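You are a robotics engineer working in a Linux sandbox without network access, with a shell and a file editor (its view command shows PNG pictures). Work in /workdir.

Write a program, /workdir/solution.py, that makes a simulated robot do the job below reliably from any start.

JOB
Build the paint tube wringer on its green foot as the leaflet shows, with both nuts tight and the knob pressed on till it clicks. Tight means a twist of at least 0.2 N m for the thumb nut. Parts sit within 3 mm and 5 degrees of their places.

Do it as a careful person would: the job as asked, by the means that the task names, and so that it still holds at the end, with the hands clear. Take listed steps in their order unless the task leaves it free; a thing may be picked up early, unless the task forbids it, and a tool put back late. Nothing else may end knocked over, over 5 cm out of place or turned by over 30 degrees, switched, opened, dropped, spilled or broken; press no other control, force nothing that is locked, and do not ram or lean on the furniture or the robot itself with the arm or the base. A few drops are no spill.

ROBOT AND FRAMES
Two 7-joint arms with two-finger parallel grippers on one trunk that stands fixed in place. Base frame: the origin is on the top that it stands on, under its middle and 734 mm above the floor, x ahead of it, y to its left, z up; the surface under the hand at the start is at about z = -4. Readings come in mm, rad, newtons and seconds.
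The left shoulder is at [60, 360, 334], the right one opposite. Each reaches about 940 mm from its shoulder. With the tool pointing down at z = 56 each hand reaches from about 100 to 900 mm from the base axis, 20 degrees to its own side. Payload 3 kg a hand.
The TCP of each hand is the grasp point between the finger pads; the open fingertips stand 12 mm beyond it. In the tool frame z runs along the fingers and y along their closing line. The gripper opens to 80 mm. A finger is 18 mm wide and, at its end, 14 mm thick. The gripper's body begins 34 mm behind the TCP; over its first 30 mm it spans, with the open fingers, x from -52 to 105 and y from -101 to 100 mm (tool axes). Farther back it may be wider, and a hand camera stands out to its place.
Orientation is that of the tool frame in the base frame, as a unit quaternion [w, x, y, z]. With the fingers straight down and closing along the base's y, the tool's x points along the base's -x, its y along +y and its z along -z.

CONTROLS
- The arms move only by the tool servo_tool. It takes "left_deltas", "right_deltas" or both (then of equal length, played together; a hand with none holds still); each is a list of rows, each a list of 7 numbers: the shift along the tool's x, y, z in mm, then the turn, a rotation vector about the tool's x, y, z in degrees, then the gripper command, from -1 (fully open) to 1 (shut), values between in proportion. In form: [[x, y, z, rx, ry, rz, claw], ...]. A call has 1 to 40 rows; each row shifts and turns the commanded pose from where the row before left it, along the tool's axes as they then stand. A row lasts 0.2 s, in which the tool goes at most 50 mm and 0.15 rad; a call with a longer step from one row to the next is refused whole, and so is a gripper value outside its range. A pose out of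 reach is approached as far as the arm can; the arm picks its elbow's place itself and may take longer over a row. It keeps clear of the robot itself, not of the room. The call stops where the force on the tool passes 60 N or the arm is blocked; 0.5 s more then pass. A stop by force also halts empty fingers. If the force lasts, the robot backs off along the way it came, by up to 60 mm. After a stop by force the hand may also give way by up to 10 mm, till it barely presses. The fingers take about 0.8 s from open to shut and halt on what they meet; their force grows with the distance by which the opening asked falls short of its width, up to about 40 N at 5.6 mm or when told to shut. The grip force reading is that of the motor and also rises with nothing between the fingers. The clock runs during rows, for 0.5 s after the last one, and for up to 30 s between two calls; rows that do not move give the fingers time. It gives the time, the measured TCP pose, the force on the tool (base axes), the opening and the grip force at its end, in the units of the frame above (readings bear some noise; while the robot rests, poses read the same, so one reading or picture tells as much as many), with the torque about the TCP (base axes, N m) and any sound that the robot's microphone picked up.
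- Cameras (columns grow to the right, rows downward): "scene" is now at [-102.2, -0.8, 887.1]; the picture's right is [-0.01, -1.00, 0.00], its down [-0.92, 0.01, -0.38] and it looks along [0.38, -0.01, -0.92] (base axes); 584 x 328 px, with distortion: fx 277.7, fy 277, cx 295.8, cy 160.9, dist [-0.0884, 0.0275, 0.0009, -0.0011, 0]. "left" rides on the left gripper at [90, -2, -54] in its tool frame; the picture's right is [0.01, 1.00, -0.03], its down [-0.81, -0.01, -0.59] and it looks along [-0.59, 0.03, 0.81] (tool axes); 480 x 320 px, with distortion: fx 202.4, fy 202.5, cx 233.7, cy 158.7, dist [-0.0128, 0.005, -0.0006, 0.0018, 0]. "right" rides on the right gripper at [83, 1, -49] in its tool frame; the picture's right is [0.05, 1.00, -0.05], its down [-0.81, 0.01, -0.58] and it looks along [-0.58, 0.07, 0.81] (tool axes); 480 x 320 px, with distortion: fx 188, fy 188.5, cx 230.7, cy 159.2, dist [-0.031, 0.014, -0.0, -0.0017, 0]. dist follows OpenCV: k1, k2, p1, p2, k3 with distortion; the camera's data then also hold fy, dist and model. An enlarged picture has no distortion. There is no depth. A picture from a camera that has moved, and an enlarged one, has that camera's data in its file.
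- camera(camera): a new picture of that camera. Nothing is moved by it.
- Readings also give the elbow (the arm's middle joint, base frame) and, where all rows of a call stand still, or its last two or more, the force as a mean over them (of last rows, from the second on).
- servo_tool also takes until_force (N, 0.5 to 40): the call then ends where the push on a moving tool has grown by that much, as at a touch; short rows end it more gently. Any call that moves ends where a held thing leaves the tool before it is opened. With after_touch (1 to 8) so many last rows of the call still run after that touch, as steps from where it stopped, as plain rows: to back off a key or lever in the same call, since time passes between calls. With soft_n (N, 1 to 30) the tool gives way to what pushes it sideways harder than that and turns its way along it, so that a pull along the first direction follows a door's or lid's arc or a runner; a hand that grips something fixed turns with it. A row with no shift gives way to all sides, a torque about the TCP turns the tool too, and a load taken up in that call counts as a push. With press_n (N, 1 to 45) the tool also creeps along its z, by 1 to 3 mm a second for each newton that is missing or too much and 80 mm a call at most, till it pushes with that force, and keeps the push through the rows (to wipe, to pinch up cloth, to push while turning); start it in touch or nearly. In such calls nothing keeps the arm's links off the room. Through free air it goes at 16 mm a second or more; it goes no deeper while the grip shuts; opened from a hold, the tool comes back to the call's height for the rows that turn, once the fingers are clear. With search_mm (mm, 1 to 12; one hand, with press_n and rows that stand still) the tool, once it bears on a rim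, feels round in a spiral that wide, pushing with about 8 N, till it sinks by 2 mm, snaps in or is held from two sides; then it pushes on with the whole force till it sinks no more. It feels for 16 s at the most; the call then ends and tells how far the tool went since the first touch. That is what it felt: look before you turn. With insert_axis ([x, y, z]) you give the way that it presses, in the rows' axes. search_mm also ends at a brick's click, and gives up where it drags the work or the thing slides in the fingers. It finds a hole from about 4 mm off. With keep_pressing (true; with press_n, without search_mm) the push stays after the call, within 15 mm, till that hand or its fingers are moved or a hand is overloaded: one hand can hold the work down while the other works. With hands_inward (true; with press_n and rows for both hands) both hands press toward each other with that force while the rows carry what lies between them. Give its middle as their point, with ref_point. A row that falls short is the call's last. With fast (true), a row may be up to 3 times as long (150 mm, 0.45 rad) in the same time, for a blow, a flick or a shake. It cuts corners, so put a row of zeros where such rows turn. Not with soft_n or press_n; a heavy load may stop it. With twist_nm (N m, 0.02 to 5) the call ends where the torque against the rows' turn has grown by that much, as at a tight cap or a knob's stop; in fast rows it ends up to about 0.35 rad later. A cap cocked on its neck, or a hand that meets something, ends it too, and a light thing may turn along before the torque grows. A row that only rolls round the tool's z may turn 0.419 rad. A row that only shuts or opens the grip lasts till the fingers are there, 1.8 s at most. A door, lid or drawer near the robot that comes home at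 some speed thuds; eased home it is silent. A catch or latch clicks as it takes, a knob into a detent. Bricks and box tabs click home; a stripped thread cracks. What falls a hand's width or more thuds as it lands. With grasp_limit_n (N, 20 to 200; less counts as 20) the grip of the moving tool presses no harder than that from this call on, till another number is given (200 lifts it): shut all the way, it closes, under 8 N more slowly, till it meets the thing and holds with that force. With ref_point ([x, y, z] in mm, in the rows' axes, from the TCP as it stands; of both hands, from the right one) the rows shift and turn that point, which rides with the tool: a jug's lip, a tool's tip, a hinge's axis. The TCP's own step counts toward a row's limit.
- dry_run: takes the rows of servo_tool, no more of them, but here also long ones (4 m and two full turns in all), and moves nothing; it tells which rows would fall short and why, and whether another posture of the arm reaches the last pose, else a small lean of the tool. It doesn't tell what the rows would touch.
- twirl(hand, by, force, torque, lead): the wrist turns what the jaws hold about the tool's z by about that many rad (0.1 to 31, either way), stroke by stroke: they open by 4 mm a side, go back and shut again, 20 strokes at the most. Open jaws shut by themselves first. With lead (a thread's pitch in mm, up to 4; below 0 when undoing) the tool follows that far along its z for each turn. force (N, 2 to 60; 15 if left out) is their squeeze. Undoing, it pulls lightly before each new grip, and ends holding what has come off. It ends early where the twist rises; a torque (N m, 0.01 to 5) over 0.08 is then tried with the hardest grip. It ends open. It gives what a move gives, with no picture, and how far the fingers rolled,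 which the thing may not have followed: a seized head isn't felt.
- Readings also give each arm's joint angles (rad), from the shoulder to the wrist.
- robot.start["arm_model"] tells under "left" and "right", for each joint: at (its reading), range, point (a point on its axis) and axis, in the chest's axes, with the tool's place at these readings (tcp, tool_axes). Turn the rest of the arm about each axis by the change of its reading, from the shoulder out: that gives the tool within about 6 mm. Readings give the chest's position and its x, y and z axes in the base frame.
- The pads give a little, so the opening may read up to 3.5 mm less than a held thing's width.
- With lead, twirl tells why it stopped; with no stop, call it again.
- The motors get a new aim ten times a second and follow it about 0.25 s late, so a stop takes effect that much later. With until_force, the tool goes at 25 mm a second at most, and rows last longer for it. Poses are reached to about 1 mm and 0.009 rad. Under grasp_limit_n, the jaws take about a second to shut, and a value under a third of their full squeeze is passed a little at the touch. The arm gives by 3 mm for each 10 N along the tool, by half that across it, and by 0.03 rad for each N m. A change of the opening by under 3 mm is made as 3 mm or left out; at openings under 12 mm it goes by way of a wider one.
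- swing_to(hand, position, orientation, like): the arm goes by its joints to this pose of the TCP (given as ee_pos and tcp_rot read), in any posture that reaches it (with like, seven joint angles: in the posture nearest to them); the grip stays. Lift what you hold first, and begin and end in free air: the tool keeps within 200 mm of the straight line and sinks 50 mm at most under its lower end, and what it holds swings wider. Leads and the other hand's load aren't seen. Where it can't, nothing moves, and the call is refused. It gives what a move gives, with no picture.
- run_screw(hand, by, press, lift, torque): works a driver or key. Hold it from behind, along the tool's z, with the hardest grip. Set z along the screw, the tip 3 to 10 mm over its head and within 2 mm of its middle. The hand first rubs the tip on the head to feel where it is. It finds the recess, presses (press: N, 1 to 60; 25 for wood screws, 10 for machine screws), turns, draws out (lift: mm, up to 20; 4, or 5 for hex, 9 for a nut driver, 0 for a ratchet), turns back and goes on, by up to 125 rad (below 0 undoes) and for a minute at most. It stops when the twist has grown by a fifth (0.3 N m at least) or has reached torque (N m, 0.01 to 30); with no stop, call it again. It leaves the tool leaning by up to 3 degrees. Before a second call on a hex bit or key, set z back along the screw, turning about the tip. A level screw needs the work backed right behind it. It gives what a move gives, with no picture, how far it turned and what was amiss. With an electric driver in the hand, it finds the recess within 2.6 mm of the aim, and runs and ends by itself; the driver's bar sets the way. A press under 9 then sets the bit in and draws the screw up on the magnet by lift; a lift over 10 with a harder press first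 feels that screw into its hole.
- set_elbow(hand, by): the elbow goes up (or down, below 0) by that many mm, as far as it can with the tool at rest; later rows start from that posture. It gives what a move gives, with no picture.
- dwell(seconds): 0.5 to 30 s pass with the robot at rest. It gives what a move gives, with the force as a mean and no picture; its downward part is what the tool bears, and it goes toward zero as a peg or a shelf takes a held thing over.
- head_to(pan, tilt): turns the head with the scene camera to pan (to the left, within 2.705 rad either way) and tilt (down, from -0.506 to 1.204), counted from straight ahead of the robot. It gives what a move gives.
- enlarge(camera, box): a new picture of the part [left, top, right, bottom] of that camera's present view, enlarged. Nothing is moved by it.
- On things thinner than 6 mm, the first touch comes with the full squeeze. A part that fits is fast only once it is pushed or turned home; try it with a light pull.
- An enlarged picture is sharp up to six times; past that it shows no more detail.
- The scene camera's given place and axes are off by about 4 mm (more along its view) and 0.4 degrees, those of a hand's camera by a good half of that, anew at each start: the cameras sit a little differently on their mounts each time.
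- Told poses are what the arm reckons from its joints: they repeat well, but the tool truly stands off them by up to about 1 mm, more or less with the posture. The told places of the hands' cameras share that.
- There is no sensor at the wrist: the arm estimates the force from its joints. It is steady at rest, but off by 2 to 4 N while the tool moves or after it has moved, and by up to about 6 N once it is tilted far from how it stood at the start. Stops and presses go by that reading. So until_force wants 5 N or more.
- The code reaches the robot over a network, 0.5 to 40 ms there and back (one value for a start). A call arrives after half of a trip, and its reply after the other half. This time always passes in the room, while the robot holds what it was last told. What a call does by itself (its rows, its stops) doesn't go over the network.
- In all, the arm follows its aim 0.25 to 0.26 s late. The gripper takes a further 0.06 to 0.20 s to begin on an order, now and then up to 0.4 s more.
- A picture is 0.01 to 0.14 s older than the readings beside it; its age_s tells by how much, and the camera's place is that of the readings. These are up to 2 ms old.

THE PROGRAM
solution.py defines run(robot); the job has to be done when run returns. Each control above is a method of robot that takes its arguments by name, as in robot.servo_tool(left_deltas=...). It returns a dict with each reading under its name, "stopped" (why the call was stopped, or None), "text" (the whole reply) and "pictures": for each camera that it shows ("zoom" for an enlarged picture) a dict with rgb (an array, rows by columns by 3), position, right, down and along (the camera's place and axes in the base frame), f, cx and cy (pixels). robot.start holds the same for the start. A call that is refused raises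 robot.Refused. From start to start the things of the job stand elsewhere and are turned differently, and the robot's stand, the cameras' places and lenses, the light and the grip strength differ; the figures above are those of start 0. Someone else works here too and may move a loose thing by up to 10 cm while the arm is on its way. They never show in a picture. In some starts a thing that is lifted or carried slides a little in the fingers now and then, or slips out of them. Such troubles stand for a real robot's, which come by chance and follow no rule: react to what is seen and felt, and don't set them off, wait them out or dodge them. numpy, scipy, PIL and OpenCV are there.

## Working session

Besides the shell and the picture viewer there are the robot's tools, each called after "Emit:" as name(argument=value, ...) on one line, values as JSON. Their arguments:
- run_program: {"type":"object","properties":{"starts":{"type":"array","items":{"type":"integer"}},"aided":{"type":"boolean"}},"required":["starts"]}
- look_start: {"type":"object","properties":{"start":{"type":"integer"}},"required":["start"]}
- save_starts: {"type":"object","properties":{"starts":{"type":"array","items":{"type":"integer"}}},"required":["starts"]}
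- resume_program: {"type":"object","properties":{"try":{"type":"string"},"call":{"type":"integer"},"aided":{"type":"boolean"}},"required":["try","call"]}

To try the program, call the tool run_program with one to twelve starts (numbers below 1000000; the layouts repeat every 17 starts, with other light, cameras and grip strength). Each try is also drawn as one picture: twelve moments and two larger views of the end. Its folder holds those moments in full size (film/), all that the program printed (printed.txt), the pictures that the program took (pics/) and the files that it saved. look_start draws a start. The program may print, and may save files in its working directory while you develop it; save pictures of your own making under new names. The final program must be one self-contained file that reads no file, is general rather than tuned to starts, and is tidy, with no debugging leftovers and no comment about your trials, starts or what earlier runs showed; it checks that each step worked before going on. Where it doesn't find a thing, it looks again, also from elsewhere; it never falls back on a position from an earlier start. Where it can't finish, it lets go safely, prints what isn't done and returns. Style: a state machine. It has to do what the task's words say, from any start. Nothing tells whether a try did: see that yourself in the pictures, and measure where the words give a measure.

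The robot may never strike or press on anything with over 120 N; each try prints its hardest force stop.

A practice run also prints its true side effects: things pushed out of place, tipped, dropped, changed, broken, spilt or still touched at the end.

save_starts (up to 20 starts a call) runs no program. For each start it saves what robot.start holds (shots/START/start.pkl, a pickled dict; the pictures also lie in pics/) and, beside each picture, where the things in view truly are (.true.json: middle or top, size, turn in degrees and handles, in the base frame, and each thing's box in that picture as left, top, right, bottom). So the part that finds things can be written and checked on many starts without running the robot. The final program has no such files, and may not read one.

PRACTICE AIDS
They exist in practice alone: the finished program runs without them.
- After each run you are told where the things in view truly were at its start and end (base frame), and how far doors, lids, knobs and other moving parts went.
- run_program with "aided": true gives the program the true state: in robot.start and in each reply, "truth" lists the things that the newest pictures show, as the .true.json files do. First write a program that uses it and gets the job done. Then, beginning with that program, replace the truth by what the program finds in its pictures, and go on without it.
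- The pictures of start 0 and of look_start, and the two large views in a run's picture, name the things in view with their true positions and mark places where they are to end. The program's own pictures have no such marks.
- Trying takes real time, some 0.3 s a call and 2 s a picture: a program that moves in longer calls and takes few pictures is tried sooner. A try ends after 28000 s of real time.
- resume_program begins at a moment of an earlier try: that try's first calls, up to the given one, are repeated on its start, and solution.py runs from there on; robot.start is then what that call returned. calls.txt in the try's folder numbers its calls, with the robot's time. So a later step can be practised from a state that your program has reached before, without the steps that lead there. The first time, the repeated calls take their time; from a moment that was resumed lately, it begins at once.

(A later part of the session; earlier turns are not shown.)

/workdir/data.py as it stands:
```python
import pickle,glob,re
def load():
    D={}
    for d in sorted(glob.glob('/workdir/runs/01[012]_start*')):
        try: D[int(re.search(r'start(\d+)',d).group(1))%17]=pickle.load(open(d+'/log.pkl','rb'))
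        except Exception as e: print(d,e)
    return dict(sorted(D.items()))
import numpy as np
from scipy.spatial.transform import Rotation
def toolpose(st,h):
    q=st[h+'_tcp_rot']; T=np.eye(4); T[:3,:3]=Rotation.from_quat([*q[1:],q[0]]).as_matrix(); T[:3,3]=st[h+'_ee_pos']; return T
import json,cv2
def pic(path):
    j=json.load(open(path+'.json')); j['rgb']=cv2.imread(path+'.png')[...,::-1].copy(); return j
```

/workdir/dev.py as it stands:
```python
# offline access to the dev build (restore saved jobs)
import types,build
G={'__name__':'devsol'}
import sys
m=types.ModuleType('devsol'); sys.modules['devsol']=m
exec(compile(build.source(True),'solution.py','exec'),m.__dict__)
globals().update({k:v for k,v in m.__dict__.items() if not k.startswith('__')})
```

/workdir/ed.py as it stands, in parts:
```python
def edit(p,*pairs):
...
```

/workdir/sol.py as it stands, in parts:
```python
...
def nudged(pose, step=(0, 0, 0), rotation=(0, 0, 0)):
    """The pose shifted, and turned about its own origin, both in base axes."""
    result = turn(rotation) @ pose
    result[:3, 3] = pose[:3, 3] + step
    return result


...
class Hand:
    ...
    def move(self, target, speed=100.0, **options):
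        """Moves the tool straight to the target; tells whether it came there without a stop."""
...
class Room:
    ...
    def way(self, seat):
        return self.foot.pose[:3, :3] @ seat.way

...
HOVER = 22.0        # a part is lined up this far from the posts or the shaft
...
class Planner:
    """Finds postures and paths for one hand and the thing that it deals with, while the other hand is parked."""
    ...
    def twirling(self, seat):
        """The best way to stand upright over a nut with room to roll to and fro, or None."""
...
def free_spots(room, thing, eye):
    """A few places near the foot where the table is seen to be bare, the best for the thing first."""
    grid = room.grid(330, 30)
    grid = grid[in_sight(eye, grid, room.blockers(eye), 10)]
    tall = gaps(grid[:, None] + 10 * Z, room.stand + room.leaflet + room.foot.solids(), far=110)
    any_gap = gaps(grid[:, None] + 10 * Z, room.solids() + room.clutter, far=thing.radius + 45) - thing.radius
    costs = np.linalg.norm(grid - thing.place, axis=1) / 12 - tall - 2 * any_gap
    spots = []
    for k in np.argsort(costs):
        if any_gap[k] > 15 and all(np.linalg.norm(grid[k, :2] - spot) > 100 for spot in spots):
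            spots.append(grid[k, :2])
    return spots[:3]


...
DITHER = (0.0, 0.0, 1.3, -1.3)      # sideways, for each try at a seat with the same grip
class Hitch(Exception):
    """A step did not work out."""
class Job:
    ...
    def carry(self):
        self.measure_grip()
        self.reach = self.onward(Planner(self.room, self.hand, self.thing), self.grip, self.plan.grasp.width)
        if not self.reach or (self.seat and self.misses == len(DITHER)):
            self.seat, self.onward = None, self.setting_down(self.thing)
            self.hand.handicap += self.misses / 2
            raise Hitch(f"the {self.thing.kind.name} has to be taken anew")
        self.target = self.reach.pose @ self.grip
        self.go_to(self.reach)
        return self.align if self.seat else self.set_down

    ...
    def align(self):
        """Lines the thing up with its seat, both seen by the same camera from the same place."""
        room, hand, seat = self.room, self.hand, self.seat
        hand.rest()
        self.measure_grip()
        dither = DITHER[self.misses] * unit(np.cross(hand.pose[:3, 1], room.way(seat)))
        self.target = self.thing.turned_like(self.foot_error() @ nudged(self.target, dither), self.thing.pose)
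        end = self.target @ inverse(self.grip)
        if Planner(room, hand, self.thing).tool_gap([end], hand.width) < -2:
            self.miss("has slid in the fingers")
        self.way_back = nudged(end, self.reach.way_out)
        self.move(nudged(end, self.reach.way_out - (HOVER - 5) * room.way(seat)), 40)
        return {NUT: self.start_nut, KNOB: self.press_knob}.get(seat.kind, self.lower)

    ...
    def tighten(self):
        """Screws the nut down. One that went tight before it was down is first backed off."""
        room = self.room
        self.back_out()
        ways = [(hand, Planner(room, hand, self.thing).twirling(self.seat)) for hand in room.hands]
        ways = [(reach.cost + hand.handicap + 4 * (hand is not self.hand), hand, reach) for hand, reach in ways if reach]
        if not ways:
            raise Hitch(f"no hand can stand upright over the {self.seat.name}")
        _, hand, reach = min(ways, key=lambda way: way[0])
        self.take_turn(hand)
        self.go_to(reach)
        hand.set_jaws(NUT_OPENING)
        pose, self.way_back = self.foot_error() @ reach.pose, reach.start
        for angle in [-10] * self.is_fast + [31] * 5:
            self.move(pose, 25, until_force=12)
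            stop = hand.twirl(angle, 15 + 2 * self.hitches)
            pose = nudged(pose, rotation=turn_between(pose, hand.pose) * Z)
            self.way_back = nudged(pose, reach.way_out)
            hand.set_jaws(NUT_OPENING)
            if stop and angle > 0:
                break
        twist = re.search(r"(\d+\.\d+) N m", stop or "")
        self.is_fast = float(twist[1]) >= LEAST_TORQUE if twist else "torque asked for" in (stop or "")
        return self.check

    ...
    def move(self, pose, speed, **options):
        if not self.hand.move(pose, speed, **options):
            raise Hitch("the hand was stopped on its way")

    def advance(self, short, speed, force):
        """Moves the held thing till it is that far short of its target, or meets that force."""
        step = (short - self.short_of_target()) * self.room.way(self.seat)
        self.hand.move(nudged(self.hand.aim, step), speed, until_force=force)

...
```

```bash
cd /workdir; cat ed.py; cat plantest.py; cat sighttest.py; cat build.py
```

```text
def edit(p,*pairs):
    p='/workdir/src/'+p; s=open(p).read()
    for a,b in pairs:
        if isinstance(a,tuple):
            i=s.index(a[0]); j=s.index(a[1],i); s=s[:i]+b+s[j:]
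        else:
            assert s.count(a)==1,(s.count(a),a); s=s.replace(a,b)
    open(p,'w').write(s)
from world import *; import time
D=load()
import sys
for k in [int(a) for a in sys.argv[1:]] or D:
    R=world(k,D); out=[]; T=time.time(); tr=0; eye=np.array([-102,0,887.])
    def do(p,on):
        global tr
        t=p.thing; t0=time.time(); pl=Planner(R,p.hand,t); g=p.grasp.after; r1=Planner(R,p.hand).route(p.reach.posture); p.hand.posture=p.reach.posture; p.hand.width=p.grasp.width; m=on(pl,g,p.grasp.width); r2=pl.route(m.posture,g); p.hand.posture=PARKED; tr+=time.time()-t0
        out.append('%s%.0f/%.0f:%.1f[%s%s]'%(p.hand.name[0],lean_of(p.reach.pose)/DEG,lean_of(m.pose)/DEG,p.cost,len(r1) if r1 else 'X',len(r2) if r2 else 'X')); t.pose=m.pose@g
    def aside(t):
        on=functools.partial(Planner.setting_down,spots=free_spots(R,t,eye)); p=best_plan(R,[t],on)
        out.append('ASIDE(%s %s'%(t.kind.name,t.place[:2].round()))
        if p: do(p,on)
        out.append('->%s)'%t.place[:2].round())
    for t in R.loose():
        if distance(t.pose,R.foot.pose)<200:
            later,seat=R.at_turn_of(t)
            if not best_plan(later,[t],functools.partial(Planner.mounting,seat=seat),math.inf): out.append('PRE'); aside(t)
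    for seat in SEATS:
        ts=R.loose(seat.kind)
        if not ts: out.append('(none)'); R.things.append(Thing(seat.kind,R.goal(seat),R.scale,seat)); continue
        on=functools.partial(Planner.mounting,seat=seat)
        p=best_plan(R,ts,on)
        if not p: aside(ts[0]); p=best_plan(R,ts,on)
        t=p.thing if p else ts[0]
        if p: do(p,on)
        else: out.append('FAIL(%s %s)'%(seat.kind.name,t.place[:2]))
        t.pose=R.goal(seat); t.seat=seat
    print(k,'%.0fs %.0fs'%(time.time()-T,tr),*out,flush=True)
from world import *; from dimfit import campose
import time,sys,os,shutil
D=load(); shutil.rmtree('/tmp/o',ignore_errors=True); os.makedirs('/tmp/o'); OUT[0]='/tmp/o'; OUT[1]=False
for k in [int(a) for a in sys.argv[1:]] or D:
    d=D[k]; W=world(k,D); R=Room(W.hands); R.foot=W.foot; R.scale=W.scale; R.table=W.table
    V=lambda l:View(l['pic'],campose(l['pic'])); T=time.time()
    R.leaflet=find_leaflet(R,lambda *a:V([l for l in d['log'] if l['tag']=='leaflet'][0])); print(k,'leaflet err',(R.leaflet[0].pose-W.leaflet[0].pose)[:3,3].round() if R.leaflet else None,'%.1fs'%(time.time()-T))
    O=[Overview(R,V(l)) for l in d['log'] if l['tag']=='tile'][1]; T=time.time()
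    L={kd:O.leads(kd) for kd in (SADDLE,SPACER,TOP_BLOCK,DRIVE_ROLLER,PLATE)}; L[NUT]=L[SADDLE]; L[KNOB]=L[SPACER]
    O.leave_out([s for t in W.things if t.kind not in(TOP_ROLLER,DRIVE_ROLLER) for s in t.solids()]); L[TOP_ROLLER]=O.leads(TOP_ROLLER)
    o=['%.1fs'%(time.time()-T),[len(v) for v in L.values()]]; T=time.time()
    zs=[l for l in d['log'] if isinstance(l['tag'],dict) and l['tag']['name'] in KN]
    for t in W.things:
        vs=[V(l) for l in zs if KN[l['tag']['name']] is t.kind]
        if not vs: continue
        v=min(vs,key=lambda v:np.linalg.norm(v.project(t.place)-v.size/2))
        p=min(L[t.kind],key=lambda p:np.linalg.norm(p-t.place),default=Z*999)
        if np.linalg.norm(p-t.place)>45: o.append('%s:NOLEAD%s'%(t.kind.name,t.place[:2])); continue
        v=v.behind(R.blockers(v.eye),p,2*t.radius); res=[]
        for kd in [t.kind]+[x for x in (SADDLE,NUT,SPACER,KNOB) if x.colour==t.kind.colour and x is not t.kind]:
            g=Thing(kd,np.eye(4),R.scale); sc,g.pose=recognise(g,v,p,6+.4*max(t.radius,28),[R.table+kd.levels[0]]); res.append((sc,g))
        ok=res[0][1].is_near(t.pose,25,180 if 'roller' in t.kind.name else 20)
        o.append('%s:%s%s'%(t.kind.name.split()[-1][:3],'/'.join('%.0f'%(100*r[0]) for r in res),'' if ok else '!'))
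        if not ok: note('L%d'%k,res[0][1],[v])
    print('   ',*o,'%.0fs'%(time.time()-T),flush=True)
import glob,sys
def source(dev=True,upto='zzzz'):
    fs=[f for f in sorted(glob.glob('/workdir/src/*.py')) if (dev or 'zz_' not in f) and f.split('/')[-1]<upto]
    return ''.join(l for f in fs for l in open(f) if dev or not l.rstrip().endswith('# DEV'))
if __name__=='__main__':
    s=source('final' not in sys.argv)
    for a in sys.argv[1:]:
        if a.endswith('.py'): s+='\n'+open(a).read()
    open('/workdir/solution.py','w').write(s.rstrip('\n')+'\n'); compile(s,'solution.py','exec')
    open('/workdir/sol.py','w').write(source(False))
```

```bash
cd /workdir; python3 - <<'E'
from ed import edit
edit('i_plan.py',("    return spots[:3]\n","    return spots\n"),('"""A few places near the foot','"""Places near the foot'))
edit('k_job.py',
("""        ways = [(hand, Planner(room, hand, self.thing).twirling(self.seat)) for hand in room.hands]
        ways = [(reach.cost + hand.handicap + 4 * (hand is not self.hand), hand, reach) for hand, reach in ways if reach]
        if not ways:
            raise Hitch(f"no hand can stand upright over the {self.seat.name}")
        _, hand, reach = min(ways, key=lambda way: way[0])
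""","""        ways = [(hand, Planner(room, hand, self.thing).twirling(self.seat)) for hand in room.hands]
        ways = [(hand, reach) for hand, reach in ways if reach]
        if not ways:
            raise Hitch(f"no hand can stand upright over the {self.seat.name}")
        hand, reach = min(ways, key=lambda way: way[1].cost + way[0].handicap + 4 * (way[0] is not self.hand))
"""),
("""    def advance(self, short, speed, force):""","""    def miss(self, how):
        self.misses += 1
        raise Hitch(f"the {self.seat.name} {how}")

    def advance(self, short, speed, force):"""),
("""        self.move(nudged(end, self.reach.way_out - (HOVER - 5) * room.way(seat)), 40)
""","""        if not hand.move(nudged(end, self.reach.way_out - (HOVER - 5) * room.way(seat)), 40):
            self.miss("could not be lined up")
"""),
("self.misses == len(DITHER)","self.misses >= len(DITHER)"))
E
python3 build.py; awk 'length>120' sol.py | head
sed -i 's/p=best_plan(R,\[t\],on)/p=best_plan(R,[t],on,1.5)/; s/functools.partial(Planner.mounting,seat=seat),math.inf)/functools.partial(Planner.mounting,seat=seat),1.5,math.inf)/; s/best_plan(R,ts,on)/best_plan(R,ts,on,1.5)/g; s/spots=free_spots(R,t,eye)/spots=free_spots(R,t,eye)[:3]/' plantest.py
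(timeout 550 python3 - < sighttest.py > /tmp/sight.txt 2>&1 &) ; timeout 550 python3 - 0 2 5 11 13 14 < plantest.py; sleep 5; cat /tmp/sight.txt
```

```text
0 18s 3s r0/0:2.5[24] r0/0:5.8[33] l15/21:5.4[22] l0/0:2.8[31] r0/0:3.6[31] l0/0:1.5[22] l0/0:2.9[22] l0/0:5.4[31] r0/0:0.4[22] l15/15:5.0[32] l0/0:5.1[32] r15/15:4.6[12]
2 47s 9s PRE ASIDE(top block [ 196. -456.] r30/30:10.6[12] ->[ 396. -605.]) r26/26:7.0[22] l15/15:11.0[42] r0/30:6.3[22] r0/0:4.4[26] r30/30:7.4[11] r0/15:2.1[22] r0/0:3.4[16] r0/0:9.3[26] r0/0:9.9[1X] r0/0:5.8[12] r38/38:7.6[22] r15/15:2.5[11]
5 22s 3s r0/0:2.3[41] l44/44:6.4[22] r0/0:5.3[42] l0/0:3.4[32] r0/0:3.5[32] l15/0:1.5[11] r0/0:1.1[22] r0/0:3.8[32] l0/0:1.2[32] l0/0:4.0[32] r44/44:10.6[22] r15/15:4.4[21]
11 34s 3s l0/0:3.0[22] l30/30:5.9[34] l0/15:2.5[22] r0/0:4.1[32] l21/21:5.4[42] l0/15:1.5[23] r0/0:2.7[41] r49/49:13.0[12] r0/0:0.5[22] r0/0:5.6[32] r15/15:8.2[22] r30/33:4.8[23]
13 26s 4s l0/0:4.0[22] r0/0:5.2[32] l15/21:4.1[12] l15/15:4.3[34] r21/21:7.0[44] l0/15:2.8[11] r0/0:2.3[32] r21/21:5.3[42] r0/0:0.8[22] r0/0:3.7[23] r0/0:5.6[21] r15/21:3.2[21]
14 26s 4s r0/0:4.0[22] r0/0:5.2[42] r0/0:3.4[22] l0/0:3.8[41] l38/38:7.9[12] l0/30:2.8[32] r0/0:2.1[22] r15/15:5.4[32] l15/15:2.9[12] l15/15:4.5[32] l38/38:7.7[32] l21/21:4.4[11]
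   leaflet 0.91 [523.5  33.5  -3.9] [  1.3 -60.3   0.2] [149.52 210.74  30.11]
0 leaflet err [-1.  3.  1.] 0.4s
    0.5s [4, 8, 3, 1, 2, 4, 8, 3] sad:86/39 sad:87/52 blo:83/34 blo:81/51 blo:84 blo:84 rol:88 rol:93 pla:85 nut:85/30 nut:89/28 kno:89/28 3s
   leaflet 0.94 [518.  -62.1  -1.7] [  1.4 -60.3   4.2] [143.54 202.31  28.9 ]
1 leaflet err [11. -3.  1.] 0.4s
    0.5s [3, 5, 2, 1, 2, 3, 5, 3] sad:86/43 sad:88/34 blo:87/37 blo:84/41 blo:92 blo:88 rol:87 rol:81 pla:88 nut:92/20 kno:92/25 thumb nut:NOLEAD[ 144. -501.] 3s
   leaflet 0.96 [ 513.3 -476.4   -9.3] [ -3.  -59.6  -3.4] [145.22 204.68  29.24]
2 leaflet err [ 12. -13.   1.] 0.7s
    0.4s [7, 3, 2, 1, 1, 7, 3, 3] sad:87/36 sad:87/44 blo:84/49 spacer block:NOLEAD[ 380. -529.] top block:NOLEAD[ 196. -456.] top block:NOLEAD[  38. -749.] rol:107! rol:105 bridge plate:NOLEAD[ 320. -706.] nut:92/20 thumb nut:NOLEAD[ 448. -695.] knob:NOLEAD[ 321. -815.] 2s
   leaflet 0.91 [ 540.5 -269.4   -5.9] [  1.3 -60.2   3.9] [138.68 195.45  27.92]
3 leaflet err [-2. -3. -0.] 0.5s
    0.5s [6, 2, 4, 1, 2, 6, 2, 3] sad:92/34 sad:71/36 blo:77/46 spacer block:NOLEAD[ 233. -603.] blo:86 blo:86 rol:88 rol:70 pla:93 thumb nut:NOLEAD[ 533. -705.] nut:85/24 knob:NOLEAD[ 342. -594.] 3s
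   leaflet 0.93 [556.7  83.6  -7.7] [ -2.5 -60.7  -5.5] [143.73 202.57  28.94]
4 leaflet err [6. 1. 2.] 0.5s
    0.5s [4, 4, 2, 1, 2, 4, 4, 3] sad:89/33 sad:87/32 blo:87/41 blo:88/34 blo:91 blo:83 rol:99 rol:94 pla:95 nut:85/24 nut:89/23 kno:66/43 4s
   leaflet 0.89 [476.7  71.3   0.1] [  3.2 -60.    3.9] [153.46 216.29  30.9 ]
5 leaflet err [-3. -5.  1.] 0.4s
    0.5s [5, 6, 2, 1, 2, 5, 6, 3] sad:79/51 sad:79/30 blo:84/44 blo:86/44 blo:87 blo:91 rol:75! rol:80 pla:97 nut:80/21 nut:84/28 kno:74/54 3s
   leaflet 0.95 [523.1 -51.1  -9.3] [  3.1 -59.8   4.6] [154.49 217.74  31.11]
6 leaflet err [ 5. -2.  1.] 0.4s
    0.5s [4, 3, 1, 1, 2, 4, 3, 3] sad:86/30 sad:88/35 blo:83/42 blo:83/38 blo:89 rol:80 rol:71 pla:96 nut:77/23 nut:92/27 kno:83/47 top block:NOLEAD[ 230. -441.] 3s
   leaflet 0.9 [ 529.3 -151.3   -6. ] [  2.5 -59.8   3.3] [142.88 201.37  28.77]
7 leaflet err [4. 7. 1.] 0.4s
    0.5s [4, 9, 3, 1, 2, 4, 9, 3] sad:91/40 sad:45/26 blo:88/38 blo:86/40 blo:87 rol:84! rol:85 pla:97 nut:89/25 nut:92/21 kno:91/25 top block:NOLEAD[ 155. -521.] 3s
   leaflet 0.92 [527.4 -15.1  -1.9] [ -0.2 -60.3  -2.2] [148.56 209.38  29.91]
8 leaflet err [ 5. -3.  1.] 0.3s
    0.4s [5, 4, 2, 1, 2, 5, 4, 3] sad:82/53 sad:78/46 blo:82/34 blo:84/40 blo:89 blo:84 rol:97 rol:98 pla:87 nut:92/22 nut:93/22 kno:94/22 3s
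   leaflet 0.91 [551.6  57.   -8. ] [  0.2 -60.2  -1.7] [146.66 206.71  29.53]
9 leaflet err [7. 4. 1.] 0.3s
    0.5s [5, 3, 2, 1, 2, 5, 3, 3] sad:84/31 sad:87/34 blo:82/35 blo:86/38 blo:91 blo:91 rol:85 rol:71 pla:87 nut:90/23 nut:84/29 kno:90/36 3s
   leaflet 0.97 [519.7 -22.5  -4.9] [  2.1 -60.4   1.8] [139.58 196.72  28.1 ]
10 leaflet err [-5.  2.  1.] 0.5s
    0.4s [4, 3, 2, 1, 2, 4, 3, 3] sad:89/33 sad:83/32 blo:91/34 blo:91/47 blo:92 blo:88 rol:81! rol:72 pla:85 nut:88/21 nut:92/22 kno:86/37 3s
   leaflet 0.95 [529.    2.3  -6.8] [  3.1 -60.6   3.9] [161.62 227.79  32.54]
11 leaflet err [ 5. -5.  3.] 0.4s
    0.5s [4, 3, 2, 1, 2, 4, 3, 3] sad:81/34 sad:85/50 blo:87/38 blo:89/37 blo:89 rol:94 rol:75 pla:96 nut:92/33 nut:94/20 kno:77/42 blo:63 4s
   leaflet 0.94 [523.2   6.1  -4.9] [  4.4 -60.2   5.8] [143.   201.55  28.79]
12 leaflet err [-1.  4.  2.] 0.4s
    0.4s [4, 3, 2, 1, 2, 4, 3, 3] sad:81/29 sad:83/25 blo:94/47 blo:88/33 blo:89 blo:87 rol:104 rol:97 pla:96 nut:90/22 nut:87/22 kno:86/44 3s
   leaflet 0.9 [511.3 138.3  -7.8] [  2.6 -60.4   2.9] [155.25 218.81  31.26]
13 leaflet err [5. 2. 1.] 0.4s
    0.5s [4, 5, 2, 1, 2, 4, 5, 3] sad:82/32 sad:89/43 blo:91/39 blo:88/41 blo:88 blo:94 rol:109! rol:97 pla:95 nut:79/24 nut:89/23 kno:68/53! 3s
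   leaflet 0.92 [439.2 208.3  -7. ] [  1.2 -60.7   0.1] [150.84 212.59  30.37]
14 leaflet err [ 6. -0.  2.] 0.5s
    0.5s [4, 5, 2, 1, 2, 4, 5, 3] sad:83/30 sad:89/40 spacer block:NOLEAD[198. 429.] blo:83/48 blo:88 blo:93 rol:84 rol:75 pla:79 nut:84/33 nut:79/31 kno:86/28 3s
   leaflet 0.85 [514.3 110.   -4. ] [  4.5 -59.5   6.8] [145.32 204.81  29.26]
15 leaflet err [-1. -9.  0.] 0.4s
    0.5s [4, 8, 2, 1, 2, 4, 8, 3] sad:91/37 sad:80/34 blo:87/33 blo:86/37 blo:85 blo:87 rol:82! rol:83 pla:92 nut:91/30 nut:91/23 kno:96/30 3s
   leaflet 0.97 [548.4 -15.6  -0.8] [ -1.6 -60.4  -4.4] [142.49 200.83  28.69]
16 leaflet err [13.  1.  2.] 0.4s
    0.5s [4, 3, 2, 1, 2, 4, 3, 3] sad:78/28 sad:87/30 blo:92/31 blo:85/43 blo:88 blo:91 rol:93 rol:89 pla:97 nut:93/28 nut:94/21 kno:86/20! 3s
```

```bash
cd /workdir; ls /tmp/o; cat mont.py; cat world.py
```

```text
d001_L20.jpg
d002_L50.jpg
d003_L70.jpg
d004_L100.jpg
d005_L130.jpg
d006_L130.jpg
d007_L150.jpg
d008_L160.jpg
import sys, cv2, numpy as np
def montage(files, out, cols=3, rot=False, scale=1.0, label=True):
    ims=[]
    for f in files:
        im=cv2.imread(f) if isinstance(f,str) else f
        if rot: im=im[::-1,::-1].copy()
        if scale!=1: im=cv2.resize(im,None,fx=scale,fy=scale,interpolation=cv2.INTER_CUBIC if scale>1 else cv2.INTER_AREA)
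        if label and isinstance(f,str): cv2.putText(im,'/'.join(f.split('/')[-3:]).replace('/pics',''),(2,12),cv2.FONT_HERSHEY_SIMPLEX,0.4,(0,255,255),1)
        ims.append(im)
    h=max(i.shape[0] for i in ims); w=max(i.shape[1] for i in ims)
    rows=(len(ims)+cols-1)//cols
    M=np.zeros((rows*h,cols*w,3),np.uint8)
    for k,i in enumerate(ims):
        M[(k//cols)*h:(k//cols)*h+i.shape[0],(k%cols)*w:(k%cols)*w+i.shape[1]]=i
    cv2.imwrite(out,M)
if __name__=="__main__":
    import argparse
    a=argparse.ArgumentParser(); a.add_argument('out'); a.add_argument('files',nargs='+'); a.add_argument('-c',type=int,default=3); a.add_argument('-r',action='store_true'); a.add_argument('-s',type=float,default=1)
    a=a.parse_args(); montage(a.files,a.out,a.c,a.r,a.s)
# offline worlds from the dataset's truth
import pickle,json,glob,types
from dev import *
from data import load
KN={'brass saddle':SADDLE,'spacer block':SPACER,'top block':TOP_BLOCK,'drive roller':DRIVE_ROLLER,'top roller':TOP_ROLLER,'bridge plate':PLATE,'thumb nut':NUT,'winding knob':KNOB}
def truepose(t):
    k=KN[t['name']]; P=shift(*t['centre'])@turn((t['yaw']+90)*DEG*Z)
    if k in (DRIVE_ROLLER,TOP_ROLLER,KNOB): P=P@turn(90*DEG*Y)@turn(math.pi*Z)
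    if k is DRIVE_ROLLER: P=P@turn(math.pi*X)@shift(z=-12)
    return P
def leaflet(t):
    k=max(t['size'])/420; P=shift(*t['centre'][:2],t['foot_top_z'][0])@turn((t['yaw']+90)*DEG*Z)@shift(x=-92*k)@turn(-60*DEG*Y)
    return [Solid(x.pose,x.half,berth=5) for x in LEAFLET.scaled(k).at(P)]
def world(k,D,ba=pickle.load(open('/workdir/footba.pkl','rb')),SC=pickle.load(open('/workdir/scales.pkl','rb'))):
    d=D[k]; rb=types.SimpleNamespace(start=d['start']); H=[Hand(rb,h) for h in HANDS]
    for h in H: h.posture=PARKED; h.pose=h.arm.tool(PARKED[None])[0]
    R=Room(H); R.scale=SC[k]; R.table=min(t['foot_top_z'][0] for t in d['truth'] if t['name'] in KN)
    F=ba[k]['pose'] if k in ba else shift(305,-456,0); F[2,3]=R.table+12*R.scale
    R.foot=Thing(FOOT,F,R.scale)
    R.things=[Thing(KN[t['name']],truepose(t),R.scale) for t in d['truth'] if t['name'] in KN]
    R.leaflet=leaflet([t for t in d['truth'] if t['name']=='leaflet'][0])
    return R
```

```bash
cd /workdir; python3 mont.py /tmp/s.png /tmp/o/*.jpg -c 3 -s 0.9
```

```text
(no output)
```

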